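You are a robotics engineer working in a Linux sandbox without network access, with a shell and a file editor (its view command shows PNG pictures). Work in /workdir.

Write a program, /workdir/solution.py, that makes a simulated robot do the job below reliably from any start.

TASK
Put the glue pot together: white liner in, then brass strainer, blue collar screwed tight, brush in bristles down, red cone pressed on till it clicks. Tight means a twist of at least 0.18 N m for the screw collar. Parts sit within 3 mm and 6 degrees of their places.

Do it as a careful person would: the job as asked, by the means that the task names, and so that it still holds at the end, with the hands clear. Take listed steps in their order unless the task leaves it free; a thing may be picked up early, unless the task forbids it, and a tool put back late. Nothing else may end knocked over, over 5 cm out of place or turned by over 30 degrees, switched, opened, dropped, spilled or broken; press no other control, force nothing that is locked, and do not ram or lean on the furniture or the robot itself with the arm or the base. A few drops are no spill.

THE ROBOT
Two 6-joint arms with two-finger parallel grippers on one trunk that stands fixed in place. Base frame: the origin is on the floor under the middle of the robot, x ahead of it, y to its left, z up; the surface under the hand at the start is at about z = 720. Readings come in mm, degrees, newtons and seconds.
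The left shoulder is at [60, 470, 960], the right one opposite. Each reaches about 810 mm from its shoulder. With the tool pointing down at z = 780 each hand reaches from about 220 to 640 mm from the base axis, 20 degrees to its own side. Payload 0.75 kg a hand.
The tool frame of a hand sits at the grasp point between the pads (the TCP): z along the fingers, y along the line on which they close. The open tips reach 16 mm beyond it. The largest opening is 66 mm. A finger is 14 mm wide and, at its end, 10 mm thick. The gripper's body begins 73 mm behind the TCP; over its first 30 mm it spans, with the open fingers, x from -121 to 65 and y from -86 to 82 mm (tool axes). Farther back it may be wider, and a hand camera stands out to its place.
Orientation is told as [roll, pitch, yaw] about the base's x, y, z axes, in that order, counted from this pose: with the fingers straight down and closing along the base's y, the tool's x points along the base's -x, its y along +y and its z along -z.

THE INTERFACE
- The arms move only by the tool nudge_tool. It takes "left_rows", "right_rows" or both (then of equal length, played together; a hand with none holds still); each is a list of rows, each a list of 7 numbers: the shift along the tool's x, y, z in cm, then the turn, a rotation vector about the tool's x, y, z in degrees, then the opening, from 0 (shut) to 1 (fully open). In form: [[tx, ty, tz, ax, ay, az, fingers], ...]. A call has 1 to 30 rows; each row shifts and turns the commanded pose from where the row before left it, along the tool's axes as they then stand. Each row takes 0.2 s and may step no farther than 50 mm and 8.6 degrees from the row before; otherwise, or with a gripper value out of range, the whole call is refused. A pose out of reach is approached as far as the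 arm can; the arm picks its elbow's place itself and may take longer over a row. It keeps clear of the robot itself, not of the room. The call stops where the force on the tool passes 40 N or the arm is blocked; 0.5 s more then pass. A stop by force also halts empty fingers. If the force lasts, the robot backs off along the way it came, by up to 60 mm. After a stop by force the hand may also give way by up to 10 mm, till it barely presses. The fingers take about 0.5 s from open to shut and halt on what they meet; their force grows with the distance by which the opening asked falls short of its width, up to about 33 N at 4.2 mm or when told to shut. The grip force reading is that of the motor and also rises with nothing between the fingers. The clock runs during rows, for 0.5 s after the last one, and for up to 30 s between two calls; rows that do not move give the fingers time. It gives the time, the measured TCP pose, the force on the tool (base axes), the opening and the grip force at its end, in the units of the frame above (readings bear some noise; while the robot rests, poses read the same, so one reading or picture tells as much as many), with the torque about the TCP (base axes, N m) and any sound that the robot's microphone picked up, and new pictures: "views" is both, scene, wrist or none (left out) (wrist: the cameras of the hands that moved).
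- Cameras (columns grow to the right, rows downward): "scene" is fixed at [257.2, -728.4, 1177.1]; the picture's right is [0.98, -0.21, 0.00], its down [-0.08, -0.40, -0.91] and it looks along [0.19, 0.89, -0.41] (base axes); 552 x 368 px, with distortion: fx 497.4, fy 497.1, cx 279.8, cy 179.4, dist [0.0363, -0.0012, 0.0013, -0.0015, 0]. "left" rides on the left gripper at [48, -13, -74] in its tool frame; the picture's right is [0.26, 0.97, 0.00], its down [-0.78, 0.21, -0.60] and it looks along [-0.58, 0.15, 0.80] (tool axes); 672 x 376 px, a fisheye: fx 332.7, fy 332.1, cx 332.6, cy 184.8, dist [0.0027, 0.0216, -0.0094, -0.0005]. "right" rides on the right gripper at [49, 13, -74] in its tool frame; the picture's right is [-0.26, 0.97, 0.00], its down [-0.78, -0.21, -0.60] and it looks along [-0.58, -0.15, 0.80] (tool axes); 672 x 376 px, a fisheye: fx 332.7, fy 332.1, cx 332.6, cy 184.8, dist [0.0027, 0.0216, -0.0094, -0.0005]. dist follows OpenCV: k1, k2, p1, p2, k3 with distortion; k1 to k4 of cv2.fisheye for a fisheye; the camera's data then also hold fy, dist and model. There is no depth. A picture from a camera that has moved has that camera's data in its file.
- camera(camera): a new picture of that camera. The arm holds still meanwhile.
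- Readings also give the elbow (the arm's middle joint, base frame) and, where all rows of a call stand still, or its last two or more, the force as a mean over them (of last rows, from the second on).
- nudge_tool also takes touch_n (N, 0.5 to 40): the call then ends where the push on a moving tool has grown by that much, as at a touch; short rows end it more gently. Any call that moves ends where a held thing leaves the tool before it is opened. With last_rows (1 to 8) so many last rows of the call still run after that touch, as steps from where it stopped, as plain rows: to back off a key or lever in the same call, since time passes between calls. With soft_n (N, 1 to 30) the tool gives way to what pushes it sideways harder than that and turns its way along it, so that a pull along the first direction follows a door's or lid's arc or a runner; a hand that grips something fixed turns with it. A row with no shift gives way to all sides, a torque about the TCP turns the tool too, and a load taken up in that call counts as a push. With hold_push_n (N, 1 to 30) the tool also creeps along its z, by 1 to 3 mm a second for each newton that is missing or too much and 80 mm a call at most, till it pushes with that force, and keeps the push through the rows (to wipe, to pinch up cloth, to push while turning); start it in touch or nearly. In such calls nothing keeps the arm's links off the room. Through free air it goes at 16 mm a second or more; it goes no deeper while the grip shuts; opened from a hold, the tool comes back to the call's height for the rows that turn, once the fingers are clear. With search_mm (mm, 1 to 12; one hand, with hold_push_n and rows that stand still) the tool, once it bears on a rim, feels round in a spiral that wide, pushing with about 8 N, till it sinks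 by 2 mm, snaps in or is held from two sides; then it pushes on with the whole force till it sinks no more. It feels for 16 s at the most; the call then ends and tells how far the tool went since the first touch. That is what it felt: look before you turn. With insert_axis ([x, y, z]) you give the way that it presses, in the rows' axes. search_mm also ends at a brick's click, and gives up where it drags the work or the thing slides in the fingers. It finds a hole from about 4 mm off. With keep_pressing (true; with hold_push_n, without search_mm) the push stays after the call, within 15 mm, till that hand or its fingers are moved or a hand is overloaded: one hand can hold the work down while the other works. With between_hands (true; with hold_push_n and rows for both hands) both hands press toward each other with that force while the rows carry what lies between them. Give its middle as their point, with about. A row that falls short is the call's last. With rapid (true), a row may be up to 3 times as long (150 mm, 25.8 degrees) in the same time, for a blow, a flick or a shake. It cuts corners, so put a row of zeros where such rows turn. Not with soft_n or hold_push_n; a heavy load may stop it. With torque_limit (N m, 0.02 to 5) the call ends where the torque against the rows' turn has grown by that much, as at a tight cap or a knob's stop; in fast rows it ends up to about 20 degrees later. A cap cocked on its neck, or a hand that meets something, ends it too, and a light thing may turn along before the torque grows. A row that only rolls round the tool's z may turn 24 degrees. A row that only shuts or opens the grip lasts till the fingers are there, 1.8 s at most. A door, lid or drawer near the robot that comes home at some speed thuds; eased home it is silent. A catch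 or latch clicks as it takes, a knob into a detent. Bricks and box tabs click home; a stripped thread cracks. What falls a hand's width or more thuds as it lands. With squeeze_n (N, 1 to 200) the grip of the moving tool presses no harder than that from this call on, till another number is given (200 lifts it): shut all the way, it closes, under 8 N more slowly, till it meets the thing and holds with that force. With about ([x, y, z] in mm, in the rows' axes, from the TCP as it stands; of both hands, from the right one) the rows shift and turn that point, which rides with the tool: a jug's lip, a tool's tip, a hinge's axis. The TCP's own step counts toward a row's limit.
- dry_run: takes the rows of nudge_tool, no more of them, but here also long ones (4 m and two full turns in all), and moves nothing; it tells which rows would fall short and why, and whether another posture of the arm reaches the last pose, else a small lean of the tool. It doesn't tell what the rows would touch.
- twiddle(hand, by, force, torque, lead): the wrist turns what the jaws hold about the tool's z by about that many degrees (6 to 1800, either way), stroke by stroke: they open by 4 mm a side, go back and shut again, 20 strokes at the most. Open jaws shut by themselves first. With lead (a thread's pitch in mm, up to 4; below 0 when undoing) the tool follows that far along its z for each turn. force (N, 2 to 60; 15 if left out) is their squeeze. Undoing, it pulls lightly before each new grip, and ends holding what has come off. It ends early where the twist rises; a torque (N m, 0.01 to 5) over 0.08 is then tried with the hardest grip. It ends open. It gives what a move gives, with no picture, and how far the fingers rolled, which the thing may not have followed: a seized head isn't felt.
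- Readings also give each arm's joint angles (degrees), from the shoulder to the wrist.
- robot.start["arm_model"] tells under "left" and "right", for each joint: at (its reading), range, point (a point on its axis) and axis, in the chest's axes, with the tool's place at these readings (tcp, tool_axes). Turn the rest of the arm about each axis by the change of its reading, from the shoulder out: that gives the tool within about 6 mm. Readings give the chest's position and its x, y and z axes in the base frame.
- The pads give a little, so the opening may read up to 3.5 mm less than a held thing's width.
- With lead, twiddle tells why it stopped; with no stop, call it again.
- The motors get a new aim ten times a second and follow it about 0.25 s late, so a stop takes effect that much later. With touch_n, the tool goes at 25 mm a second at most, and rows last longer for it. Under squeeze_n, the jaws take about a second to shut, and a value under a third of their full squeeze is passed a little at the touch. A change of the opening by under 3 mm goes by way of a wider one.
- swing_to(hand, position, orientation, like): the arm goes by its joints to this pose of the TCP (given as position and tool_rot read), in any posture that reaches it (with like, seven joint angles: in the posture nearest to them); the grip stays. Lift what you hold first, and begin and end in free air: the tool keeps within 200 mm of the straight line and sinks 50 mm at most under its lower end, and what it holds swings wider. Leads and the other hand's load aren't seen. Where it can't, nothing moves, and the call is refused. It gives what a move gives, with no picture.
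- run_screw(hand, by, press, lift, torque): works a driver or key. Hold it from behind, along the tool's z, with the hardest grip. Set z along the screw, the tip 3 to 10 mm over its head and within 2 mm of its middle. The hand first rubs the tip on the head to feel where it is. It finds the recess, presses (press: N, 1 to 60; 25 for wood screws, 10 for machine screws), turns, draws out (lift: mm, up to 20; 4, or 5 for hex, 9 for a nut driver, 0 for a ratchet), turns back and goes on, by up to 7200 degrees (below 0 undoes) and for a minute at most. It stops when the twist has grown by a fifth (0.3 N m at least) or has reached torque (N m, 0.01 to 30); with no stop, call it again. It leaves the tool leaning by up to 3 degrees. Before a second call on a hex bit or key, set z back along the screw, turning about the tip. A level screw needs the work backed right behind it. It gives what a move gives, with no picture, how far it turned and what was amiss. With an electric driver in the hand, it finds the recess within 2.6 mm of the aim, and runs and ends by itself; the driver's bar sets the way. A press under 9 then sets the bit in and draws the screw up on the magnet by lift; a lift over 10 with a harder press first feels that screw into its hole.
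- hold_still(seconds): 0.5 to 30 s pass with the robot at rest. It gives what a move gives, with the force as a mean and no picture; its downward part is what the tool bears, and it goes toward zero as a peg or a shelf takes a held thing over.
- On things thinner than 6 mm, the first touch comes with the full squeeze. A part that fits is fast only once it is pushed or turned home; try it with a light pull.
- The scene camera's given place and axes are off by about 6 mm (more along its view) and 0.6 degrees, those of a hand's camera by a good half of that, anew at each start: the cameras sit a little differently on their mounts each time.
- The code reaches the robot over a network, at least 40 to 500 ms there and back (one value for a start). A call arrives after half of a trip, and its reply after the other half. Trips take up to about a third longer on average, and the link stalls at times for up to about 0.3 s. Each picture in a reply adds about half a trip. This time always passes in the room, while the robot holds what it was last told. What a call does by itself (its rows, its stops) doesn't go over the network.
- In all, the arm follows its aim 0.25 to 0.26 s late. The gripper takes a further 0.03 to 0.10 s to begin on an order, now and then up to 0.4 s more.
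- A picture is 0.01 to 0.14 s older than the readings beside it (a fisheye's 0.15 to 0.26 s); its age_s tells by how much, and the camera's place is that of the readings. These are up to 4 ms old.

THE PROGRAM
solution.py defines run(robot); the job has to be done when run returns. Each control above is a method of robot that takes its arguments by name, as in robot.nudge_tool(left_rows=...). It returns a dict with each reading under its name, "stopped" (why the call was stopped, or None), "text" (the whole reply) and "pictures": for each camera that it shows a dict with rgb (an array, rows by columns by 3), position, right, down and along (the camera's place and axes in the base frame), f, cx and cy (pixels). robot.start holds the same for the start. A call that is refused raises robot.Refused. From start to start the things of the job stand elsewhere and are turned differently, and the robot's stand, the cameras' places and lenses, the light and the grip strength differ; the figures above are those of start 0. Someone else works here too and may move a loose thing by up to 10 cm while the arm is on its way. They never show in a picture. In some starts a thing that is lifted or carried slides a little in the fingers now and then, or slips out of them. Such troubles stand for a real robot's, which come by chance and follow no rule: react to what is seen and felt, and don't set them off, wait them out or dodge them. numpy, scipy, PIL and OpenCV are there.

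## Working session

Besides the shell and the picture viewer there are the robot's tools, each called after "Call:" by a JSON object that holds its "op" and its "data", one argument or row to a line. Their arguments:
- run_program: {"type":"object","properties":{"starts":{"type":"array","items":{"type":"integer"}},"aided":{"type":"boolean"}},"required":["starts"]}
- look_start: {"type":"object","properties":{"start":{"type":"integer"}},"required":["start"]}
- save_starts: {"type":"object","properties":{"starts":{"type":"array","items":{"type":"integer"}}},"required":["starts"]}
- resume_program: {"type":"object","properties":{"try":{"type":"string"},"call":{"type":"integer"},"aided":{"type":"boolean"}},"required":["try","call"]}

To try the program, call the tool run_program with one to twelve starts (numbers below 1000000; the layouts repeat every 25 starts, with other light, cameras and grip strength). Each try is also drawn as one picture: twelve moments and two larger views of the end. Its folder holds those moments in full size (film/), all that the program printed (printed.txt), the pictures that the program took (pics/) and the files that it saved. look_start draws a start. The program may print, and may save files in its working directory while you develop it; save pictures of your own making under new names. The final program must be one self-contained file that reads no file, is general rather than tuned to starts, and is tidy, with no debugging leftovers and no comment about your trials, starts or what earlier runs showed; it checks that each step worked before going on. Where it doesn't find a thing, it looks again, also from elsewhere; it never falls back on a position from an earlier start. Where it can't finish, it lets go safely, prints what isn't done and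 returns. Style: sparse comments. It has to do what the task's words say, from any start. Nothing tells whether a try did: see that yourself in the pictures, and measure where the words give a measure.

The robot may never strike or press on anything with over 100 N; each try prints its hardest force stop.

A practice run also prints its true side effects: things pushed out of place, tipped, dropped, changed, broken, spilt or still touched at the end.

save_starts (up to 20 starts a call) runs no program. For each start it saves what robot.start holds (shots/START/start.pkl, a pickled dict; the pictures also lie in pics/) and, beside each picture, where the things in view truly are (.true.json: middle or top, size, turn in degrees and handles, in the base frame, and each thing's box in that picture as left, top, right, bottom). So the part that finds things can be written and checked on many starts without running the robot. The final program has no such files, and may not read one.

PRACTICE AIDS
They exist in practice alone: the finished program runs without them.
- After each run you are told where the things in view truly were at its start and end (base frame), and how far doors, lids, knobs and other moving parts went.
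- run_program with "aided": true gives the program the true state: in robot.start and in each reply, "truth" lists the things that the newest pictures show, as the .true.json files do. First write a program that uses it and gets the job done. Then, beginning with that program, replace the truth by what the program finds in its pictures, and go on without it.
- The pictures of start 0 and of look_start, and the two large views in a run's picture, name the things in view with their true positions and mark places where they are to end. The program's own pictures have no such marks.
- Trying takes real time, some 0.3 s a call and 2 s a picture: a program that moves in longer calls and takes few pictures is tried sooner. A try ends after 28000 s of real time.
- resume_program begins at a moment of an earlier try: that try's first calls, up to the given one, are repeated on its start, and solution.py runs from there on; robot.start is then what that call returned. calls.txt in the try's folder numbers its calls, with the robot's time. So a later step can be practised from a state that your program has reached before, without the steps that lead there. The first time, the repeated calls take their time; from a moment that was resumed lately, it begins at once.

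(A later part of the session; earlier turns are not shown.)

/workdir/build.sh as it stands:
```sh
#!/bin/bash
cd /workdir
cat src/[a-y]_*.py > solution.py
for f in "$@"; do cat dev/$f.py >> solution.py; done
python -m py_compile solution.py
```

Call:
{"op": "run_program", "data": {
  "starts": [57,58,59,60,61,62,63,64,65,66,67,68],
  "aided": true
}}

```text
start 57: the program ran to its end; ended at 477 s after 173 calls; force stops 0; side effects: none; picture: runs/031_start57/film.png
truly, at the start (base frame, mm): glue pot middle [420.0, 196.0, 759.0], turned -17.0 degrees; liner middle [550.0, 284.0, 755.0], turned 135.0 degrees; strainer middle [471.0, 42.0, 755.0], turned -49.0 degrees; pot brush middle [534.0, -60.0, 777.0], turned 150.0 degrees; screw collar middle [402.0, -106.0, 740.0], turned 15.0 degrees; cone cap middle [391.0, 2.0, 748.0], turned 55.0 degrees; brush holder middle [542.0, 140.0, 749.0], turned -90.0 degrees; gluer switch middle [632.0, 405.0, 831.0], turned to -45.0 degrees (shut -45.0, open 45.0); belt switch middle [632.0, 462.0, 831.0], turned to -45.0 degrees (shut -45.0, open 45.0)
truly, at the end (base frame, mm): glue pot middle [421.0, 195.0, 759.0], turned -18.0 degrees; screw collar middle [421.0, 195.0, 810.0], turned -143.0 degrees; cone cap middle [421.0, 195.0, 849.0], turned 71.0 degrees; belt speed dial middle [632.0, 519.0, 831.0], turned to -45.0 degrees (shut -45.0, open 45.0); belt switch middle [632.0, 462.0, 831.0], turned to -45.0 degrees (shut -45.0, open 45.0); gluer switch middle [632.0, 405.0, 831.0], turned to -45.0 degrees (shut -45.0, open 45.0); temperature dial middle [632.0, 633.0, 831.0], turned to 0.0 degrees (shut -45.0, open 45.0)
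truly, parts that move: gluer switch turns from -45 (shut) to 45 (open) degrees: -45 at the start, -45 to -45 on the way, -45 at the end; belt switch turns from -45 (shut) to 45 (open) degrees: -45 at the start, -45 to -45 on the way, -45 at the end; belt speed dial turns from -45 (shut) to 45 (open) degrees: -45 at the start, -45 to -45 on the way, -45 at the end; heater switch turns from -45 (shut) to 45 (open) degrees: -45 at the start, -45 to -45 on the way, -45 at the end; temperature dial turns from -45 (shut) to 45 (open) degrees: 0 at the start, 0 to 0 on the way, 0 at the end; glue roller turns from 0 (shut) to 360 (open) degrees: 0 at the start, 0 to 0 on the way, 0 at the end
The glue pot is put together.
real 667 cpu 77 calls 173

start 58: the program ran to its end; ended at 634 s after 216 calls; force stops 0; side effects: none; picture: runs/031_start58/film.png
truly, at the start (base frame, mm): glue pot middle [486.0, -71.0, 759.0], turned -2.0 degrees; liner middle [488.0, 180.0, 755.0], turned 74.0 degrees; strainer middle [581.0, 76.0, 755.0], turned 62.0 degrees; pot brush middle [498.0, 107.0, 777.0], turned 3.0 degrees; screw collar middle [502.0, -270.0, 740.0], turned 59.0 degrees; cone cap middle [613.0, -89.0, 748.0], turned -78.0 degrees; brush holder middle [592.0, -10.0, 749.0], turned -90.0 degrees; temperature dial middle [682.0, 483.0, 831.0], turned to 0.0 degrees (shut -45.0, open 45.0); heater switch middle [682.0, 426.0, 831.0], turned to -45.0 degrees (shut -45.0, open 45.0)
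truly, at the end (base frame, mm): glue pot middle [486.0, -65.0, 759.0], turned -8.0 degrees; screw collar middle [486.0, -65.0, 810.0], turned 49.0 degrees; cone cap middle [486.0, -65.0, 849.0], turned -66.0 degrees; belt speed dial middle [682.0, 369.0, 831.0], turned to -45.0 degrees (shut -45.0, open 45.0); heater switch middle [682.0, 426.0, 831.0], turned to -45.0 degrees (shut -45.0, open 45.0); belt switch middle [682.0, 312.0, 831.0], turned to -45.0 degrees (shut -45.0, open 45.0); temperature dial middle [682.0, 483.0, 831.0], turned to 0.0 degrees (shut -45.0, open 45.0); gluer switch middle [682.0, 255.0, 831.0], turned to -45.0 degrees (shut -45.0, open 45.0)
truly, parts that move: temperature dial turns from -45 (shut) to 45 (open) degrees: 0 at the start, 0 to 0 on the way, 0 at the end; heater switch turns from -45 (shut) to 45 (open) degrees: -45 at the start, -45 to -45 on the way, -45 at the end; belt switch turns from -45 (shut) to 45 (open) degrees: -45 at the start, -45 to -45 on the way, -45 at the end; gluer switch turns from -45 (shut) to 45 (open) degrees: -45 at the start, -45 to -45 on the way, -45 at the end; belt speed dial turns from -45 (shut) to 45 (open) degrees: -45 at the start, -45 to -45 on the way, -45 at the end
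The glue pot is put together.
real 799 cpu 88 calls 216

start 59: the program ran to its end; ended at 583 s after 193 calls; force stops 0; side effects: none; picture: runs/031_start59/film.png
truly, at the start (base frame, mm): glue pot middle [504.0, 66.0, 759.0], turned -106.0 degrees; liner middle [639.0, 135.0, 755.0], turned 29.0 degrees; strainer middle [595.0, 219.0, 755.0], turned -155.0 degrees; pot brush middle [471.0, 268.0, 777.0], turned -166.0 degrees; screw collar middle [496.0, -144.0, 740.0], turned 108.0 degrees; cone cap middle [619.0, -107.0, 748.0], turned -1.0 degrees; gluer switch middle [732.0, 305.0, 831.0], turned to -45.0 degrees (shut -45.0, open 45.0); brush holder middle [642.0, 40.0, 749.0], turned -90.0 degrees; belt switch middle [732.0, 362.0, 831.0], turned to -45.0 degrees (shut -45.0, open 45.0)
truly, at the end (base frame, mm): glue pot middle [483.0, 79.0, 759.0], turned -106.0 degrees; screw collar middle [483.0, 79.0, 810.0], turned 30.0 degrees; cone cap middle [483.0, 79.0, 849.0], turned 39.0 degrees; belt switch middle [732.0, 362.0, 831.0], turned to -45.0 degrees (shut -45.0, open 45.0); belt speed dial middle [732.0, 419.0, 831.0], turned to -45.0 degrees (shut -45.0, open 45.0); gluer switch middle [732.0, 305.0, 831.0], turned to -45.0 degrees (shut -45.0, open 45.0); heater switch middle [732.0, 476.0, 831.0], turned to -45.0 degrees (shut -45.0, open 45.0); temperature dial middle [732.0, 533.0, 831.0], turned to 0.0 degrees (shut -45.0, open 45.0)
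truly, parts that move: gluer switch turns from -45 (shut) to 45 (open) degrees: -45 at the start, -45 to -45 on the way, -45 at the end; belt switch turns from -45 (shut) to 45 (open) degrees: -45 at the start, -45 to -45 on the way, -45 at the end; belt speed dial turns from -45 (shut) to 45 (open) degrees: -45 at the start, -45 to -45 on the way, -45 at the end; heater switch turns from -45 (shut) to 45 (open) degrees: -45 at the start, -45 to -45 on the way, -45 at the end; temperature dial turns from -45 (shut) to 45 (open) degrees: 0 at the start, 0 to 0 on the way, 0 at the end
The glue pot is put together.
real 715 cpu 79 calls 193

start 60: the program ran to its end; ended at 555 s after 181 calls; force stops 0; side effects: none; picture: runs/031_start60/film.png
truly, at the start (base frame, mm): glue pot middle [415.0, 55.0, 759.0], turned -2.0 degrees; liner middle [417.0, 226.0, 755.0], turned 117.0 degrees; strainer middle [521.0, 180.0, 755.0], turned 134.0 degrees; pot brush middle [554.0, -132.0, 777.0], turned 132.0 degrees; screw collar middle [446.0, -150.0, 740.0], turned -42.0 degrees; cone cap middle [386.0, -61.0, 748.0], turned 29.0 degrees; gluer switch middle [632.0, 305.0, 831.0], turned to -45.0 degrees (shut -45.0, open 45.0); belt switch middle [632.0, 362.0, 831.0], turned to -45.0 degrees (shut -45.0, open 45.0); belt speed dial middle [632.0, 419.0, 831.0], turned to -45.0 degrees (shut -45.0, open 45.0); brush holder middle [542.0, 40.0, 749.0], turned -90.0 degrees; heater switch middle [632.0, 476.0, 831.0], turned to -45.0 degrees (shut -45.0, open 45.0)
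truly, at the end (base frame, mm): glue pot middle [415.0, 55.0, 759.0], turned -2.0 degrees; screw collar middle [415.0, 55.0, 810.0], turned -69.0 degrees; cone cap middle [415.0, 55.0, 849.0], turned 1.0 degrees; belt switch middle [632.0, 362.0, 831.0], turned to -45.0 degrees (shut -45.0, open 45.0); belt speed dial middle [632.0, 419.0, 831.0], turned to -45.0 degrees (shut -45.0, open 45.0); gluer switch middle [632.0, 305.0, 831.0], turned to -45.0 degrees (shut -45.0, open 45.0); heater switch middle [632.0, 476.0, 831.0], turned to -45.0 degrees (shut -45.0, open 45.0); temperature dial middle [632.0, 533.0, 831.0], turned to 0.0 degrees (shut -45.0, open 45.0)
truly, parts that move: gluer switch turns from -45 (shut) to 45 (open) degrees: -45 at the start, -45 to -45 on the way, -45 at the end; belt switch turns from -45 (shut) to 45 (open) degrees: -45 at the start, -45 to -45 on the way, -45 at the end; belt speed dial turns from -45 (shut) to 45 (open) degrees: -45 at the start, -45 to -45 on the way, -45 at the end; heater switch turns from -45 (shut) to 45 (open) degrees: -45 at the start, -45 to -45 on the way, -45 at the end; temperature dial turns from -45 (shut) to 45 (open) degrees: 0 at the start, 0 to 0 on the way, 0 at the end
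The glue pot is put together.
real 716 cpu 79 calls 181

start 61: the program ran to its end; ended at 513 s after 179 calls; force stops 0; side effects: none; picture: runs/031_start61/film.png
truly, at the start (base frame, mm): glue pot middle [379.0, -77.0, 759.0], turned -100.0 degrees; liner middle [459.0, 164.0, 755.0], turned 119.0 degrees; strainer middle [453.0, 51.0, 755.0], turned 101.0 degrees; pot brush middle [503.0, -78.0, 785.0], turned 73.0 degrees; screw collar middle [384.0, -217.0, 740.0], turned -94.0 degrees; cone cap middle [506.0, -253.0, 748.0], turned 42.0 degrees; brush holder middle [498.0, -56.0, 749.0], turned -99.0 degrees; gluer switch middle [632.0, 205.0, 831.0], turned to -45.0 degrees (shut -45.0, open 45.0); belt switch middle [632.0, 262.0, 831.0], turned to -45.0 degrees (shut -45.0, open 45.0); belt speed dial middle [632.0, 319.0, 831.0], turned to -45.0 degrees (shut -45.0, open 45.0); heater switch middle [632.0, 376.0, 831.0], turned to -45.0 degrees (shut -45.0, open 45.0)
truly, at the end (base frame, mm): glue pot middle [379.0, -77.0, 759.0], turned -100.0 degrees; screw collar middle [379.0, -77.0, 810.0], turned -102.0 degrees; cone cap middle [379.0, -77.0, 849.0], turned 76.0 degrees; heater switch middle [632.0, 376.0, 831.0], turned to -45.0 degrees (shut -45.0, open 45.0); belt speed dial middle [632.0, 319.0, 831.0], turned to -45.0 degrees (shut -45.0, open 45.0); temperature dial middle [632.0, 433.0, 831.0], turned to 0.0 degrees (shut -45.0, open 45.0); belt switch middle [632.0, 262.0, 831.0], turned to -45.0 degrees (shut -45.0, open 45.0); gluer switch middle [632.0, 205.0, 831.0], turned to -45.0 degrees (shut -45.0, open 45.0); brush holder middle [498.0, -56.0, 749.0], turned -99.0 degrees
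truly, parts that move: gluer switch turns from -45 (shut) to 45 (open) degrees: -45 at the start, -45 to -45 on the way, -45 at the end; belt switch turns from -45 (shut) to 45 (open) degrees: -45 at the start, -45 to -45 on the way, -45 at the end; belt speed dial turns from -45 (shut) to 45 (open) degrees: -45 at the start, -45 to -45 on the way, -45 at the end; heater switch turns from -45 (shut) to 45 (open) degrees: -45 at the start, -45 to -45 on the way, -45 at the end; temperature dial turns from -45 (shut) to 45 (open) degrees: 0 at the start, 0 to 0 on the way, 0 at the end
With the cone: the cone has moved.
The glue pot is put together.
real 695 cpu 83 calls 179

start 62: the program ran to its end; ended at 525 s after 194 calls; force stops 0; side effects: none; picture: runs/031_start62/film.png
truly, at the start (base frame, mm): glue pot middle [467.0, -6.0, 759.0], turned -106.0 degrees; liner middle [481.0, 158.0, 755.0], turned -24.0 degrees; strainer middle [583.0, 196.0, 755.0], turned 139.0 degrees; pot brush middle [600.0, -32.0, 777.0], turned 35.0 degrees; screw collar middle [472.0, -217.0, 740.0], turned 86.0 degrees; cone cap middle [581.0, -179.0, 748.0], turned -62.0 degrees; gluer switch middle [682.0, 255.0, 831.0], turned to -45.0 degrees (shut -45.0, open 45.0); belt switch middle [682.0, 312.0, 831.0], turned to -45.0 degrees (shut -45.0, open 45.0); brush holder middle [605.0, 8.0, 749.0], turned -95.0 degrees; belt speed dial middle [682.0, 369.0, 831.0], turned to -45.0 degrees (shut -45.0, open 45.0); heater switch middle [682.0, 426.0, 831.0], turned to -45.0 degrees (shut -45.0, open 45.0)
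truly, at the end (base frame, mm): glue pot middle [444.0, -27.0, 759.0], turned -108.0 degrees; screw collar middle [444.0, -27.0, 810.0], turned -113.0 degrees; cone cap middle [444.0, -27.0, 849.0], turned -44.0 degrees; belt speed dial middle [682.0, 369.0, 831.0], turned to -45.0 degrees (shut -45.0, open 45.0); heater switch middle [682.0, 426.0, 831.0], turned to -45.0 degrees (shut -45.0, open 45.0); belt switch middle [682.0, 312.0, 831.0], turned to -45.0 degrees (shut -45.0, open 45.0); temperature dial middle [682.0, 483.0, 831.0], turned to 0.0 degrees (shut -45.0, open 45.0); gluer switch middle [682.0, 255.0, 831.0], turned to -45.0 degrees (shut -45.0, open 45.0)
truly, parts that move: gluer switch turns from -45 (shut) to 45 (open) degrees: -45 at the start, -45 to -45 on the way, -45 at the end; belt switch turns from -45 (shut) to 45 (open) degrees: -45 at the start, -45 to -45 on the way, -45 at the end; belt speed dial turns from -45 (shut) to 45 (open) degrees: -45 at the start, -45 to -45 on the way, -45 at the end; heater switch turns from -45 (shut) to 45 (open) degrees: -45 at the start, -45 to -45 on the way, -45 at the end; temperature dial turns from -45 (shut) to 45 (open) degrees: 0 at the start, 0 to 0 on the way, 0 at the end
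With the collar: out of reach.
The glue pot is put together.
real 702 cpu 75 calls 194

start 63: the program ran to its end; ended at 576 s after 207 calls; force stops 0; side effects: none; picture: runs/031_start63/film.png
truly, at the start (base frame, mm): glue pot middle [476.0, 47.0, 759.0], turned -94.0 degrees; liner middle [436.0, 242.0, 755.0], turned -155.0 degrees; strainer middle [584.0, 164.0, 755.0], turned -106.0 degrees; pot brush middle [472.0, 154.0, 777.0], turned 0.0 degrees; screw collar middle [431.0, -171.0, 740.0], turned -91.0 degrees; cone cap middle [586.0, -199.0, 748.0], turned -96.0 degrees; brush holder middle [592.0, 40.0, 749.0], turned -90.0 degrees; gluer switch middle [682.0, 305.0, 831.0], turned to -45.0 degrees (shut -45.0, open 45.0); belt switch middle [682.0, 362.0, 831.0], turned to -45.0 degrees (shut -45.0, open 45.0); belt speed dial middle [682.0, 419.0, 831.0], turned to -45.0 degrees (shut -45.0, open 45.0); heater switch middle [682.0, 476.0, 831.0], turned to -45.0 degrees (shut -45.0, open 45.0)
truly, at the end (base frame, mm): glue pot middle [471.0, 50.0, 759.0], turned -96.0 degrees; screw collar middle [471.0, 50.0, 810.0], turned 40.0 degrees; cone cap middle [471.0, 50.0, 849.0], turned -109.0 degrees; belt switch middle [682.0, 362.0, 831.0], turned to -45.0 degrees (shut -45.0, open 45.0); belt speed dial middle [682.0, 419.0, 831.0], turned to -45.0 degrees (shut -45.0, open 45.0); gluer switch middle [682.0, 305.0, 831.0], turned to -45.0 degrees (shut -45.0, open 45.0); heater switch middle [682.0, 476.0, 831.0], turned to -45.0 degrees (shut -45.0, open 45.0); temperature dial middle [682.0, 533.0, 831.0], turned to 0.0 degrees (shut -45.0, open 45.0)
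truly, parts that move: gluer switch turns from -45 (shut) to 45 (open) degrees: -45 at the start, -45 to -45 on the way, -45 at the end; belt switch turns from -45 (shut) to 45 (open) degrees: -45 at the start, -45 to -45 on the way, -45 at the end; belt speed dial turns from -45 (shut) to 45 (open) degrees: -45 at the start, -45 to -45 on the way, -45 at the end; heater switch turns from -45 (shut) to 45 (open) degrees: -45 at the start, -45 to -45 on the way, -45 at the end; temperature dial turns from -45 (shut) to 45 (open) degrees: 0 at the start, 0 to 0 on the way, 0 at the end
With the liner: the liner has moved.
The glue pot is put together.
real 711 cpu 82 calls 207

start 64: the program ran to its end; ended at 624 s after 206 calls; force stops 0; side effects: none; picture: runs/031_start64/film.png
truly, at the start (base frame, mm): glue pot middle [361.0, 79.0, 759.0], turned -171.0 degrees; liner middle [486.0, 218.0, 755.0], turned 165.0 degrees; strainer middle [478.0, 133.0, 755.0], turned 102.0 degrees; pot brush middle [367.0, 210.0, 777.0], turned -137.0 degrees; screw collar middle [357.0, -144.0, 740.0], turned -137.0 degrees; cone cap middle [436.0, -58.0, 748.0], turned 162.0 degrees; gluer switch middle [582.0, 305.0, 831.0], turned to -45.0 degrees (shut -45.0, open 45.0); belt switch middle [582.0, 362.0, 831.0], turned to -45.0 degrees (shut -45.0, open 45.0); belt speed dial middle [582.0, 419.0, 831.0], turned to -45.0 degrees (shut -45.0, open 45.0); heater switch middle [582.0, 476.0, 831.0], turned to -45.0 degrees (shut -45.0, open 45.0); brush holder middle [492.0, 40.0, 749.0], turned -90.0 degrees; temperature dial middle [582.0, 533.0, 831.0], turned to 0.0 degrees (shut -45.0, open 45.0)
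truly, at the end (base frame, mm): glue pot middle [362.0, 78.0, 759.0], turned -172.0 degrees; screw collar middle [362.0, 78.0, 810.0], turned -87.0 degrees; cone cap middle [362.0, 78.0, 849.0], turned 169.0 degrees; belt switch middle [582.0, 362.0, 831.0], turned to -45.0 degrees (shut -45.0, open 45.0); belt speed dial middle [582.0, 419.0, 831.0], turned to -45.0 degrees (shut -45.0, open 45.0); gluer switch middle [582.0, 305.0, 831.0], turned to -45.0 degrees (shut -45.0, open 45.0); heater switch middle [582.0, 476.0, 831.0], turned to -45.0 degrees (shut -45.0, open 45.0); temperature dial middle [582.0, 533.0, 831.0], turned to 0.0 degrees (shut -45.0, open 45.0); brush holder middle [492.0, 40.0, 749.0], turned -90.0 degrees
truly, parts that move: gluer switch turns from -45 (shut) to 45 (open) degrees: -45 at the start, -45 to -45 on the way, -45 at the end; belt switch turns from -45 (shut) to 45 (open) degrees: -45 at the start, -45 to -45 on the way, -45 at the end; belt speed dial turns from -45 (shut) to 45 (open) degrees: -45 at the start, -45 to -45 on the way, -45 at the end; heater switch turns from -45 (shut) to 45 (open) degrees: -45 at the start, -45 to -45 on the way, -45 at the end; temperature dial turns from -45 (shut) to 45 (open) degrees: 0 at the start, 0 to 0 on the way, 0 at the end
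With the strainer: stopped in row 6 (left hand): the held thing left the tool; the commanded pose is now the measured one.
The glue pot is put together.
real 793 cpu 114 calls 206

start 65: the program ran to its end; ended at 557 s after 202 calls; force stops 0; side effects: none; picture: runs/031_start65/film.png
truly, at the start (base frame, mm): glue pot middle [448.0, -17.0, 759.0], turned -88.0 degrees; liner middle [590.0, 127.0, 755.0], turned -74.0 degrees; strainer middle [438.0, 125.0, 755.0], turned 103.0 degrees; pot brush middle [476.0, -227.0, 777.0], turned -162.0 degrees; screw collar middle [417.0, -144.0, 740.0], turned -99.0 degrees; cone cap middle [600.0, -196.0, 748.0], turned 180.0 degrees; brush holder middle [592.0, -10.0, 749.0], turned -90.0 degrees; gluer switch middle [682.0, 255.0, 831.0], turned to -45.0 degrees (shut -45.0, open 45.0); belt switch middle [682.0, 312.0, 831.0], turned to -45.0 degrees (shut -45.0, open 45.0)
truly, at the end (base frame, mm): glue pot middle [437.0, -26.0, 759.0], turned -87.0 degrees; screw collar middle [437.0, -26.0, 810.0], turned -177.0 degrees; cone cap middle [437.0, -26.0, 849.0], turned -163.0 degrees; belt speed dial middle [682.0, 369.0, 831.0], turned to -45.0 degrees (shut -45.0, open 45.0); heater switch middle [682.0, 426.0, 831.0], turned to -45.0 degrees (shut -45.0, open 45.0); belt switch middle [682.0, 312.0, 831.0], turned to -45.0 degrees (shut -45.0, open 45.0); temperature dial middle [682.0, 483.0, 831.0], turned to 0.0 degrees (shut -45.0, open 45.0); gluer switch middle [682.0, 255.0, 831.0], turned to -45.0 degrees (shut -45.0, open 45.0)
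truly, parts that move: gluer switch turns from -45 (shut) to 45 (open) degrees: -45 at the start, -45 to -45 on the way, -45 at the end; belt switch turns from -45 (shut) to 45 (open) degrees: -45 at the start, -45 to -45 on the way, -45 at the end; belt speed dial turns from -45 (shut) to 45 (open) degrees: -45 at the start, -45 to -45 on the way, -45 at the end; heater switch turns from -45 (shut) to 45 (open) degrees: -45 at the start, -45 to -45 on the way, -45 at the end; temperature dial turns from -45 (shut) to 45 (open) degrees: 0 at the start, 0 to 0 on the way, 0 at the end
The glue pot is put together.
real 736 cpu 79 calls 202

start 66: the program ran to its end; ended at 612 s after 205 calls; force stops 0; side effects: none; picture: runs/031_start66/film.png
truly, at the start (base frame, mm): glue pot middle [478.0, 52.0, 759.0], turned -86.0 degrees; liner middle [503.0, 260.0, 755.0], turned -13.0 degrees; strainer middle [584.0, -108.0, 755.0], turned -2.0 degrees; pot brush middle [595.0, 178.0, 777.0], turned 124.0 degrees; screw collar middle [393.0, -68.0, 740.0], turned -121.0 degrees; cone cap middle [518.0, -180.0, 748.0], turned -10.0 degrees; gluer switch middle [682.0, 305.0, 831.0], turned to -45.0 degrees (shut -45.0, open 45.0); belt switch middle [682.0, 362.0, 831.0], turned to -45.0 degrees (shut -45.0, open 45.0); brush holder middle [592.0, 40.0, 749.0], turned -90.0 degrees; belt speed dial middle [682.0, 419.0, 831.0], turned to -45.0 degrees (shut -45.0, open 45.0); heater switch middle [682.0, 476.0, 831.0], turned to -45.0 degrees (shut -45.0, open 45.0); temperature dial middle [682.0, 533.0, 831.0], turned to 0.0 degrees (shut -45.0, open 45.0)
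truly, at the end (base frame, mm): glue pot middle [471.0, 57.0, 759.0], turned -84.0 degrees; screw collar middle [471.0, 57.0, 810.0], turned -121.0 degrees; cone cap middle [471.0, 57.0, 849.0], turned 101.0 degrees; belt switch middle [682.0, 362.0, 831.0], turned to -45.0 degrees (shut -45.0, open 45.0); belt speed dial middle [682.0, 419.0, 831.0], turned to -45.0 degrees (shut -45.0, open 45.0); gluer switch middle [682.0, 305.0, 831.0], turned to -45.0 degrees (shut -45.0, open 45.0); heater switch middle [682.0, 476.0, 831.0], turned to -45.0 degrees (shut -45.0, open 45.0); temperature dial middle [682.0, 533.0, 831.0], turned to 0.0 degrees (shut -45.0, open 45.0)
truly, parts that move: gluer switch turns from -45 (shut) to 45 (open) degrees: -45 at the start, -45 to -45 on the way, -45 at the end; belt switch turns from -45 (shut) to 45 (open) degrees: -45 at the start, -45 to -45 on the way, -45 at the end; belt speed dial turns from -45 (shut) to 45 (open) degrees: -45 at the start, -45 to -45 on the way, -45 at the end; heater switch turns from -45 (shut) to 45 (open) degrees: -45 at the start, -45 to -45 on the way, -45 at the end; temperature dial turns from -45 (shut) to 45 (open) degrees: 0 at the start, 0 to 0 on the way, 0 at the end
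The glue pot is put together.
real 727 cpu 78 calls 205

start 67: the program ran to its end; ended at 513 s after 183 calls; force stops 0; side effects: none; picture: runs/031_start67/film.png
truly, at the start (base frame, mm): glue pot middle [404.0, 51.0, 759.0], turned 147.0 degrees; liner middle [541.0, 159.0, 755.0], turned 2.0 degrees; strainer middle [479.0, 231.0, 755.0], turned 173.0 degrees; pot brush middle [483.0, -95.0, 777.0], turned 174.0 degrees; screw collar middle [378.0, -185.0, 740.0], turned 40.0 degrees; cone cap middle [529.0, -167.0, 748.0], turned 60.0 degrees; brush holder middle [542.0, 40.0, 749.0], turned -90.0 degrees; gluer switch middle [632.0, 305.0, 831.0], turned to -45.0 degrees (shut -45.0, open 45.0); belt switch middle [632.0, 362.0, 831.0], turned to -45.0 degrees (shut -45.0, open 45.0)
truly, at the end (base frame, mm): glue pot middle [405.0, 50.0, 759.0], turned 147.0 degrees; screw collar middle [405.0, 50.0, 810.0], turned -113.0 degrees; cone cap middle [405.0, 50.0, 849.0], turned 109.0 degrees; belt switch middle [632.0, 362.0, 831.0], turned to -45.0 degrees (shut -45.0, open 45.0); belt speed dial middle [632.0, 419.0, 831.0], turned to -45.0 degrees (shut -45.0, open 45.0); gluer switch middle [632.0, 305.0, 831.0], turned to -45.0 degrees (shut -45.0, open 45.0); heater switch middle [632.0, 476.0, 831.0], turned to -45.0 degrees (shut -45.0, open 45.0); temperature dial middle [632.0, 533.0, 831.0], turned to 0.0 degrees (shut -45.0, open 45.0)
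truly, parts that move: gluer switch turns from -45 (shut) to 45 (open) degrees: -45 at the start, -45 to -45 on the way, -45 at the end; belt switch turns from -45 (shut) to 45 (open) degrees: -45 at the start, -45 to -45 on the way, -45 at the end; belt speed dial turns from -45 (shut) to 45 (open) degrees: -45 at the start, -45 to -45 on the way, -45 at the end; heater switch turns from -45 (shut) to 45 (open) degrees: -45 at the start, -45 to -45 on the way, -45 at the end; temperature dial turns from -45 (shut) to 45 (open) degrees: 0 at the start, 0 to 0 on the way, 0 at the end
The glue pot is put together.
real 665 cpu 73 calls 183

start 68: the program ran to its end; ended at 608 s after 218 calls; force stops 0; side effects: none; picture: runs/031_start68/film.png
truly, at the start (base frame, mm): glue pot middle [544.0, -97.0, 759.0], turned -109.0 degrees; liner middle [530.0, 134.0, 755.0], turned -128.0 degrees; strainer middle [410.0, 9.0, 755.0], turned -63.0 degrees; pot brush middle [353.0, 90.0, 777.0], turned 51.0 degrees; screw collar middle [433.0, 181.0, 740.0], turned 146.0 degrees; cone cap middle [413.0, -143.0, 748.0], turned -103.0 degrees; gluer switch middle [632.0, 305.0, 831.0], turned to -45.0 degrees (shut -45.0, open 45.0); brush holder middle [542.0, 40.0, 749.0], turned -90.0 degrees; belt switch middle [632.0, 362.0, 831.0], turned to -45.0 degrees (shut -45.0, open 45.0); belt speed dial middle [632.0, 419.0, 831.0], turned to -45.0 degrees (shut -45.0, open 45.0); heater switch middle [632.0, 476.0, 831.0], turned to -45.0 degrees (shut -45.0, open 45.0)
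truly, at the end (base frame, mm): glue pot middle [518.0, -121.0, 759.0], turned -108.0 degrees; screw collar middle [518.0, -121.0, 810.0], turned 128.0 degrees; cone cap middle [518.0, -121.0, 849.0], turned -113.0 degrees; belt switch middle [632.0, 362.0, 831.0], turned to -45.0 degrees (shut -45.0, open 45.0); belt speed dial middle [632.0, 419.0, 831.0], turned to -45.0 degrees (shut -45.0, open 45.0); gluer switch middle [632.0, 305.0, 831.0], turned to -45.0 degrees (shut -45.0, open 45.0); heater switch middle [632.0, 476.0, 831.0], turned to -45.0 degrees (shut -45.0, open 45.0); temperature dial middle [632.0, 533.0, 831.0], turned to 0.0 degrees (shut -45.0, open 45.0)
truly, parts that move: gluer switch turns from -45 (shut) to 45 (open) degrees: -45 at the start, -45 to -45 on the way, -45 at the end; belt switch turns from -45 (shut) to 45 (open) degrees: -45 at the start, -45 to -45 on the way, -45 at the end; belt speed dial turns from -45 (shut) to 45 (open) degrees: -45 at the start, -45 to -45 on the way, -45 at the end; heater switch turns from -45 (shut) to 45 (open) degrees: -45 at the start, -45 to -45 on the way, -45 at the end; temperature dial turns from -45 (shut) to 45 (open) degrees: 0 at the start, 0 to 0 on the way, 0 at the end
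The glue pot is put together.
real 742 cpu 77 calls 218
```

```bash
cd /workdir && python dev/sm.py 031; grep -n -B12 -A12 "With the collar" runs/031_start62/debug.txt | cut -c1-300 | grep -v "    see"
```

```text
start57 174 strokes 4 Tz [0.29, 0.37, 0.42] F 18 search 0 uns 0 heard ['snap'] off {} []
start58 217 strokes 4 Tz [0.34, 0.36, 0.41] F 27 search 1 uns 0 heard ['snap'] off {} ['push_home cone', 'insert brushx2', 'pick brushx2']
start59 194 strokes 4 Tz [0.16, 0.37, 0.41] F 22 search 0 uns 0 heard ['snap'] off {} ['slide_pot', 'push_home cone']
start60 182 strokes 4 Tz [0.15, 0.34, 0.43] F 20 search 0 uns 0 heard ['snap'] off {} ['push_home cone']
start61 180 strokes 4 Tz [0.31, 0.37, 0.41] F 17 search 0 uns 0 heard ['snap'] off {} ['pick conex2']
start62 195 strokes 4 Tz [0.33, 0.34, 0.4] F 23 search 0 uns 0 heard ['snap'] off {} ['slide_pot', 'insert collarx2']
start63 208 strokes 4 Tz [0.02, 0.26, 0.41] F 24 search 1 uns 0 heard ['snap'] off {} ['slide_pot', 'push_home cone', 'pick linerx2']
start64 207 strokes 4 Tz [0.24, 0.3, 0.49] F 19 search 1 uns 0 heard ['snap'] off {} ['find strainer', 'push_home cone', 'pick strainerx2']
start65 203 strokes 4 Tz [0.27, 0.35, 0.43] F 21 search 0 uns 0 heard ['snap'] off {'pot brush': (2, 0, 0)} ['slide_pot', 'push_home cone']
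start66 206 strokes 4 Tz [0.32, 0.37, 0.42] F 23 search 0 uns 0 heard ['snap'] off {} ['slide_pot', 'push_home cone']
start67 184 strokes 4 Tz [0.35, 0.36, 0.42] F 18 search 0 uns 0 heard ['snap'] off {} []
start68 219 strokes 4 Tz [0.35, 0.38, 0.44] F 24 search 0 uns 0 heard ['snap'] off {} ['slide_pot', 'push_home cone']
155-        pot?[439.9 -32.5 720.9][ 0.1 -0. ] T[ 3.   2.5 -0.4]t0y-107 | str?[440.4 -33.1 746.7][-0.1  0. ] at[ 0.4 -0.6 25.8] T[ 4.7  3.1 -0.4]t0y79 | col*[ 465.9 -222.4  743.8][0.7 0.2] in[ 4.8  0.  25.9][ -0.4   0.1 -57.3] T[ 4.9  3.3 -0.6]t1y86
156-  STATE 74
157-STEP insert collar right
158-#75 t217.2 nudge r n30  p[445.2 -19.1 881.7] F[-2.1 -2.6 -4.1] Tz0.0 op58.1/20.3 
159-#76 t218.4 nudge r n2  p[445.2 -19.  871.4] F[14.4 16.8 -0.4] Tz-0.02 op58.1/20.3 
161-        pot*[440.5 -32.2 721.1][ 0.1 -0. ] T[ 2.4  2.2 -0.6]t0y-107 | str*[440.9 -32.8 746.9][-0.1 -0. ] at[ 0.4 -0.6 25.8] T[ 4.1  2.8 -0.6]t0y79 | col*[441.5 -32.8 843.2][-2.2 -3. ] in[ 4.3  0.3 28.3][  3.3  -0.9 -57.2] pot[  1.   -0.6 122. ] T[ 4.2  2.8 -0.9]t4y105
162-#78 t224.8 nudge r n11  p[445.7 -14.1 861.7] F[-1.3 -2.6  2. ] Tz0.03 op58.1/20.3 
163-    miss [3.8 9.5 1.3]
164-#79 t227.6 nudge r n11  p[444.9 -20.  845.8] F[-0.2 -0.9  1.8] Tz0.01 op58.1/20.5 
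165-    miss [3.3 5.7 1.3]
166-#80 t230.5 nudge r n13  p[447.3 -20.2 864.3] F[-0.2 -0.9 -1.7] Tz-0.04 op58.1/20.6 ['right hand out of reach, approached as far as the arm can: row 11 (row 11: the arm is stretched; short by 8.0 mm and 0.0 degrees)']
167:With the collar: out of reach.
168-STEP insert collar right
169-#81 t237.4 nudge r n30  p[435.5 -22.7 924.7] F[12.9 14.2  1.4] Tz-0.04 op58.1/20.4 
170-#82 t239.6 nudge r n8  p[436.  -21.3 895.1] F[1.4 1.6 3.3] Tz-0.01 op58.1/20.4 
172-        pot*[440.7 -31.8 721.4][ 0.1 -0.1] T[ 2.3  1.9 -0.9]t0y-107 | str*[441.1 -32.4 747.2][-0.1 -0.1] at[ 0.4 -0.5 25.8] T[ 2.9  1.5 -0.9]t0y82 | col*[440.5 -28.2 866. ][ 2.  -0.6] in[ 2.5  0.3 27.9][  7.2  -1.  -56.8] pot[ -0.2   3.6 144.6] T[ 2.9  2.4 -0.8]t2y-105
173-#84 t244.0 nudge r n10  p[436.3 -24.8 851.5] F[0.7 0.1 2.5] Tz0.01 op58.1/20.0 
174-    miss [1.  1.  0.1]
176-        pot*[440.6 -31.8 721.4][ 0.1 -0.1] T[ 2.4  1.9 -0.9]t0y-107 | str*[441.  -32.4 747.3][-0.1 -0.1] at[ 0.4 -0.6 25.9] T[ 3.1  1.5 -1. ]t0y82 | col*[440.9 -31.9 822.4][0.8 0.1] in[ 2.2  0.2 28. ][  7.7  -0.8 -56.8] pot[  0.3  -0.1 101. ] T[ 3.9  1.9 -0.2]t1y-105
177-    miss [0.1 1.7 0.7]
178-    seating collar [31.5  0.4  0.7]
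179-#86 t249.5 nudge r n16 hold_p=5 p[436.3 -23.6 826.9] F[-2.3 -3.   9.9] Tz-0.06 op58.1/20.3 
```

```bash
cd /workdir && grep -E "^#|STEP|seating|miss" runs/031_start58/debug.txt | cut -c1-230 | awk '/STEP insert liner/{c=1} /STEP stroke/{c=0} c==1' | head -90
```

```text
STEP insert liner left
#23 t85.5 nudge l n30  p[488.9 -60.9 959.7] F[ 11.4 -13.5   1.7] Tz-0.01 op48.2/32.1 
#24 t87.4 nudge l n6  p[490.1 -60.7 881.8] F[ 1.5 -2.7  4.9] Tz-0.02 op48.2/32.0 
#26 t92.3 nudge l n9  p[496.6 -54.2 863.8] F[-2.3  2.   1.5] Tz0.0 op48.2/32.1 
    miss [6.2 2.6 0.4]
#27 t95.1 nudge l n10  p[491.3 -59.3 866.9] F[-0.8  1.9  1.7] Tz-0.01 op48.2/32.2 
    miss [1.5 0.7 0.3]
#28 t97.9 nudge l n10  p[492.5 -58.9 869.3] F[ 1.1 -0.9  2.2] Tz0.03 op48.2/31.7 
    miss [0.3 2.9 0.2]
    miss [1.4 2.7 0.1]
    seating liner [69.9  1.4  0.1]
#30 t106.5 nudge l n29 hold_p=5 p[493.1 -59.2 856.3] F[-1.4  3.1  7.6] Tz0.02 op48.2/32.5 
    seating liner [57.4  1.3  0.8]
#31 t112.2 nudge l n25 hold_p=6 p[492.9 -58.4 815.1] F[ 3.6 -1.4  4.5] Tz0.05 op48.2/32.1 
    seating liner [16.1  1.2  0.9]
#32 t115.2 nudge l n11 hold_p=7 p[493.1 -58.4 809.9] F[1.3 3.7 9.8] Tz0.2 op48.2/31.6 
    seating liner [10.9  1.2  1.2]
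    seating liner [10.5  1.   1.1]
#34 t119.1 nudge l n2  p[487.7 -63.1 809.9] F[-3.5  5.8  9.4] Tz0.15 op66.1/0.0 
#35 t121.3 nudge l n7  p[485.1 -61.7 834.2] F[-0.6  0.8 -3.8] Tz0.0 op66.1/0.1 
    seating liner [0.3 0.7 0.3]
STEP pick strainer left
#37 t129.1 nudge l n20  p[582.2 126.4 837. ] F[ 3.1 -1.2  3.5] Tz-0.12 op66.1/0.1 
#39 t134.5 nudge l n13  p[584.4  84.2 817.1] F[-2.   1.   2.1] Tz-0.16 op66.1/0.1 
    miss [2.2 2.2 0.2]
#40 t137.1 nudge l n9  p[586.7  83.8 816.9] F[-5.2  3.3  3.4] Tz-0.12 op66.1/0.1 
    miss [1.5 2.5 0.5]
    miss [1.7 2.7 0.5]
#42 t140.7 nudge l n5  p[587.3  80.5 800.1] F[-10.2   5.    2.6] Tz-0.18 op66.1/0.0 
    miss [1.5 3.7 0.4]
    miss [1.5 3.7 0.4]
#44 t143.5 nudge l n2  p[588.5  79.7 799.8] F[-16.3   8.3   3.2] Tz0.15 op48.5/31.9 
#45 t145.5 nudge l n6  p[586.7  80.2 825. ] F[-1.7  1.7 -5.2] Tz0.15 op48.5/31.7 
STEP insert strainer left
#47 t153.0 nudge l n24  p[497.  -61.9 905.8] F[ 2.1 -1.   2.5] Tz-0.01 op48.5/32.1 
#49 t157.7 nudge l n9  p[495.5 -61.9 886.5] F[ 2.  -2.2  3.3] Tz0.01 op48.5/31.8 
    miss [0.6 2.4 0.3]
    miss [0.6 2.  0.3]
    seating strainer [70.   0.6  0.3]
#51 t166.2 nudge l n29 hold_p=5 p[495.3 -61.8 819.1] F[1.6 2.1 9.7] Tz0.03 op48.5/31.6 
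    seating strainer [3.1 1.6 0.9]
    seating strainer [2.4 1.7 0.6]
#53 t169.6 nudge l n2  p[488.6 -64.2 809.4] F[0.2 0.6 3.2] Tz-0.03 op65.7/0.0 
#54 t172.2 nudge l n8  p[487.2 -63.5 853.3] F[-1.2  0.9 -4.4] Tz-0.01 op65.7/0.1 
    seating strainer [-0.3  0.5  0.1]
STEP pick collar right
#56 t182.6 nudge l n30  p[349.5 369.8 988.5] F[ 7.  -1.5  0.5] Tz0.08 op65.7/0.0 
#57 t187.8 nudge r n22  p[ 499.4 -270.6  802.6] F[-7.2 -3.5  0.4] Tz-0.04 op66.0/0.2 
#59 t191.8 nudge r n9  p[ 502.6 -271.   786. ] F[2.4 0.3 3.1] Tz0.07 op66.0/0.1 
    miss [2.2 0.3 0.3]
#60 t194.3 nudge r n9  p[ 504.5 -269.1  786. ] F[0.9 1.2 2.3] Tz0.02 op66.0/0.1 
    miss [0.5 0.4 0.2]
    miss [0.8 0.3 0.3]
#62 t198.2 nudge r n9  p[ 504.3 -269.9  746.6] F[2.3 0.2 2.2] Tz-0.01 op66.0/0.1 
    miss [0.4 0.4 0.4]
    miss [0.4 0.4 0.4]
#64 t200.9 nudge r n2  p[ 503.6 -270.2  746.1] F[1.1 0.6 5. ] Tz-0.01 op57.8/32.1 
#65 t202.8 nudge r n6  p[ 502.1 -271.4  768.5] F[ 4.4  1.6 -4.5] Tz0.0 op57.8/32.2 
STEP insert collar right
#67 t210.7 nudge r n27  p[489.6 -67.  872.6] F[3.1 2.3 2.4] Tz0.0 op57.8/31.9 
#69 t216.5 nudge r n9  p[489.  -69.1 852. ] F[-0.1 -1.2  2.8] Tz0.02 op57.8/32.2 
    miss [1.  2.4 0.3]
    miss [1.1 2.  0.3]
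    seating collar [35.1  1.   0.3]
#71 t223.8 nudge r n17 hold_p=5 p[489.5 -66.9 834.2] F[2.1 1.9 7.8] Tz0.05 op58.0/32.1 
    seating collar [17.5  2.3  0.6]
#72 t226.8 nudge r n11 hold_p=6 p[489.4 -66.8 834.2] F[2.1 0.5 8. ] Tz0.01 op58.0/32.3 
    seating collar [17.5  2.3  0.6]
#73 t231.2 nudge r n11 hold_p=7 search=4 p[487.6 -68.2 823.1] F[-10.6  -8.6  -4.1] Tz0.0 op58.2/32.4 ['the right tool went since the first touch: [-1.8, -1.2, -11.5]', 'stopped in row 11 (right hand): it sank and bears again, or i
    seating collar [6.4 0.9 1. ]
    seating collar [6.4 0.6 0.3]
#75 t235.9 nudge r n2  p[487.6 -68.5 823.7] F[-4.8 -5.1 -0.5] Tz-0.04 op66.2/0.1 
#76 t238.5 nudge r n9  p[488.9 -68.1 887.3] F[-1.9 -1.7 -4.1] Tz-0.02 op66.2/0.1 
    seating collar [6.1 0.3 0.4]
```

```bash
cd /workdir && awk '/STEP insert brush/{c++} c==1' runs/031_start58/debug.txt | cut -c1-330 | grep -v "^    see" | head -34; echo; awk '/STEP insert brush/{c++} c==1' runs/031_start65/debug.txt | cut -c1-330 | grep -v "^    see" | head -34
```

```text
STEP insert brush left
#147 t453.2 nudge l n29  p[499.1 -53.7 959.5] F[ 1.9 -2.3  3.7] Tz0.0 op14.4/32.1 
        pot*[487.1 -71.3 721.5][0.1 0. ] T[-1.2  6.2 -1. ]t0y-8 | col*[487.2 -71.3 790.9][0.  0.3] at[-0.  -0.  69.4] T[-1.2  6.2 -0.7]t0y49 | bru*[491.1 -69.9 861.1][ 0.6 -0.2] in[73.1 -0.9 73.8][-40.6   0.4 -40.5] pot[  4.    1.4 139.6] T[-1.7  7.1 -0.8]t1y64
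#149 t457.7 nudge l n9  p[492.9 -56.1 937.9] F[ 2.1 -2.1  3.2] Tz-0.03 op14.4/32.4 
    miss [2.  2.5 0.4]
#150 t460.5 nudge l n10  p[495.4 -53.7 933.6] F[ 2.2 -1.4  2.9] Tz-0.01 op14.4/32.0 
    miss [0.5 1.9 0.3]
        pot*[487.2 -71.2 721.3][0.1 0. ] T[-1.2  6.2 -0.8]t0y-8 | col*[487.2 -71.2 790.7][0.  0.3] at[-0.  -0.  69.4] T[-1.3  6.1 -0.5]t0y49 | bru*[487.7 -71.1 835.1][0.1 0.2] in[73.3 -0.8 73.6][-40.6   0.3 -40.4] pot[  0.5   0.1 113.8] T[-1.8  7.  -0.9]t0y63
    miss [0.4 2.3 0.1]
#152 t466.2 nudge l n13  p[494.8 -53.2 873.8] F[ 2.4 -1.8  2.2] Tz0.01 op14.4/32.1 
#153 t468.8 nudge l n9  p[496.7 -52.8 851.2] F[1.  0.1 4.1] Tz0.01 op14.4/31.8 
    miss [1.1 1.3 0.3]
#154 t471.5 nudge l n10  p[495.  -52.4 853.6] F[0.7 0.2 2.7] Tz0.01 op14.4/32.1 
    miss [1.3 0.9 0.2]
#155 t474.3 nudge l n10  p[495.7 -53.7 851.4] F[ 1.2 -1.2  2.7] Tz-0.03 op14.4/31.9 
    miss [1.  1.2 0.1]
        pot*[487.2 -71.3 721.4][0.1 0. ] T[-1.3  6.3 -0.9]t0y-8 | col*[487.3 -71.3 790.8][0.1 0.2] at[-0.  -0.  69.4] T[-1.3  6.2 -0.6]t0y49 | bru*[487.1 -72.1 752.8][-0.   0.2] in[73.3 -0.8 73.5][-40.5   0.3 -40.5] pot[-0.1 -0.8 31.4] T[-2.   6.9 -0.6]t0y63
    miss [0.8 1.7 0.2]
        pot*[487.3 -71.3 721.4][0.1 0. ] T[-1.3  6.2 -0.9]t0y-8 | col*[487.3 -71.3 790.8][0.1 0.1] at[-0.  -0.  69.4] T[-1.4  6.2 -0.6]t0y49 | bru*[487.3 -72.3 752.7][-0.1  0.2] in[73.3 -0.7 73.5][-40.5   0.2 -40.5] pot[ 0.  -1.  31.3] T[-2.2  7.1 -0.4]t0y63
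    seating brush [0.7 0.9 0.3]
#158 t479.5 nudge l n2  p[494.3 -55.2 851. ] F[ 1.1 -2.3  2.2] Tz-0.01 op35.3/0.0 
#159 t482.1 nudge l n9  p[495.2 -54.2 902.3] F[ 0.3  0.3 -5.1] Tz0.04 op35.3/0.1 
  STATE 159
        pot*[487.3 -71.3 721.4][0.1 0. ] T[-1.4  6.3 -0.9]t0y-8 | bru*[488.1 -76.3 754.6][-2.   0.2] at[ 0.8 -5.  33.2] T[-1.1 11.1 -2.3]t0y63
    seating brush [2.6 5.1 2.1]
PLAN brush right grasp (20, None) cost 10 heading 51
STEP pick brush right
#161 t491.3 nudge l n30  p[348.1 371.6 988.7] F[ 7.6 -0.9  0.3] Tz0.02 op35.3/0.1 
#162 t496.3 nudge r n21  p[477.7 -88.7 906. ] F[-3.9 -4.6  1.2] Tz0.01 op35.9/0.0 
        pot*[487.4 -71.3 721.4][0.1 0. ] T[-1.4  6.3 -0.9]t0y-8 | bru*[487.7 -71.2 752.8][-0.6 -0.5] at[ 0.3  0.1 31.4] T[-2.1  6.7 -0.5]t0y63
#164 t500.8 nudge r n11  p[487.1 -65.1 895.8] F[1.1 1.5 3.8] Tz0.02 op35.9/0.0 
    miss [1.  0.5 0.1]
        pot?[487.4 -71.3 721.3][0.1 0. ] T[-1.4  6.2 -0.8]t0y-8 | bru*[487.4 -71.5 752.8][-0.4 -0.3] at[ 0.  -0.2 31.6] T[-2.   6.7 -0.6]t0y63
    miss [0.9 0.1 0.4]

STEP insert brush right
#156 t444.0 nudge r n28  p[442.  -30.4 968.7] F[ 1.   1.2 -3.2] Tz0.02 op14.8/32.7 
        pot*[435.9 -25.2 721.3][-0.  -0.1] T[ 1.1 -0.7 -0.8]t0y-87 | col*[436.  -25.5 790.8][0.  0.1] at[ 0.1 -0.2 69.5] T[ 1.  -0.5 -0.6]t0y-177 | bru*[440.8 -26.7 865. ][-0.5 -0.4] in[28.6 -0.2 99.4][-14.9   0.1 -55.3] pot[  4.9  -1.5 143.7] T[ 0.7  0.1 -0.7]t1y-142
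#158 t448.4 nudge r n9  p[438.9 -28.6 937.5] F[1.4 1.7 2.4] Tz0.07 op14.8/32.6 
    miss [0.8 3.9 0.4]
#159 t451.1 nudge r n10  p[438.5 -28.8 941.8] F[2.3 2.5 2.9] Tz0.05 op14.8/33.2 
    miss [0.4 0.4 0.2]
        pot*[435.9 -25.2 721.3][-0.  -0.1] T[ 1.1 -0.7 -0.8]t0y-87 | col*[436.  -25.5 790.7][0.  0.1] at[ 0.1 -0.1 69.5] T[ 1.  -0.5 -0.5]t0y-177 | bru*[436.1 -25.8 837.3][0.  0.1] in[28.6 -0.2 99.5][-14.9   0.1 -55.3] pot[  0.2  -0.5 116. ] T[ 0.8 -0.3 -1. ]t0y-142
    miss [0.4 0.1 0.2]
#161 t456.4 nudge r n13  p[441.  -28.6 876.1] F[2.4 3.1 2.2] Tz0.04 op14.8/32.5 
#162 t458.9 nudge r n9  p[439.2 -28.4 860.3] F[1.3 1.7 3.6] Tz0.03 op14.8/32.6 
    miss [1.1 1.9 0.4]
#163 t461.4 nudge r n9  p[438.5 -30.5 857.4] F[1.7 0.5 3.5] Tz0.04 op14.8/33.1 
    miss [1.7 1.1 0.1]
#164 t464.1 nudge r n9  p[438.  -29.  857.9] F[1.6 2.  3.3] Tz0.01 op14.8/32.9 
    miss [1.  0.5 0.3]
        pot*[435.9 -25.3 721.3][-0.  -0.1] T[ 1.1 -0.6 -0.8]t0y-87 | col*[436.  -25.5 790.7][0.  0.1] at[ 0.1 -0.1 69.5] T[ 1.  -0.5 -0.5]t0y-177 | bru*[434.9 -25.1 752.4][-0.1  0. ] in[28.6 -0.1 99.5][-14.9   0.1 -55.3] pot[-1.   0.2 31.1] T[ 0.2 -0.9 -0.1]t0y-142
    miss [1.  2.  0.1]
        pot*[436.  -25.4 721.3][-0.  -0.1] T[ 1.1 -0.5 -0.8]t0y-87 | col*[436.  -25.5 790.7][0.1 0.1] at[ 0.1 -0.  69.5] T[ 0.9 -0.5 -0.5]t0y-177 | bru*[435.  -25.1 752.3][-0.1  0. ] in[28.6 -0.1 99.5][-14.9   0.1 -55.3] pot[-1.   0.3 31.1] T[ 0.1 -0.9 -0.1]t0y-142
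    seating brush [0.5 1.1 0.1]
#167 t469.0 nudge r n2  p[437.5 -28.7 856.6] F[-3.7 -5.4 -0.2] Tz0.01 op35.7/0.0 
#168 t471.6 nudge r n9  p[436.9 -27.5 907.9] F[ 1.4  0.5 -3.3] Tz0.02 op35.7/0.0 
  STATE 168
        pot*[435.9 -25.4 721.2][-0.  -0.1] T[ 1.1 -0.6 -0.7]t0y-87 | bru*[434.7 -25.2 752.2][-0.  0.] at[-1.2  0.3 31. ] T[ 0.3 -0.9  0. ]t0y-142
    seating brush [0.4 1.2 0.1]
  STATE 169
PLAN cone right grasp (15, None) cost 22 heading 30
STEP pick cone right
#170 t480.2 nudge r n20  p[ 581.  -213.9  819.5] F[-0.3 -0.9  2.8] Tz0.05 op61.8/0.0 
        pot*[435.9 -25.4 721.2][-0.  -0.1] T[ 1.1 -0.6 -0.7]t0y-87 | bru?[434.7 -25.1 752.2][-0.  0.] at[-1.2  0.3 31. ] T[ 0.3 -0.9  0.1]t0y-142 | con*[ 599.5 -194.1  720.6][-0.  -0.1] T[ 0.5 -1.9 -0.6]t0y180
#172 t484.6 nudge r n12  p[ 599.2 -199.7  802.8] F[-0.3  0.8  2.7] Tz0.05 op61.8/0.0 
    miss [2.1 0.9 0.2]
#173 t487.1 nudge r n9  p[ 600.7 -200.   800.1] F[-2.1 -1.8  3.2] Tz0.06 op61.8/0.0 
    miss [0.9 1.9 0.2]
```

```bash
cd /workdir && ./build.sh z_dev z_drop && tail -3 solution.py
```

```text
SEED, SHARE, DROPS = 0, (0.08, 0.75), ORDER
```

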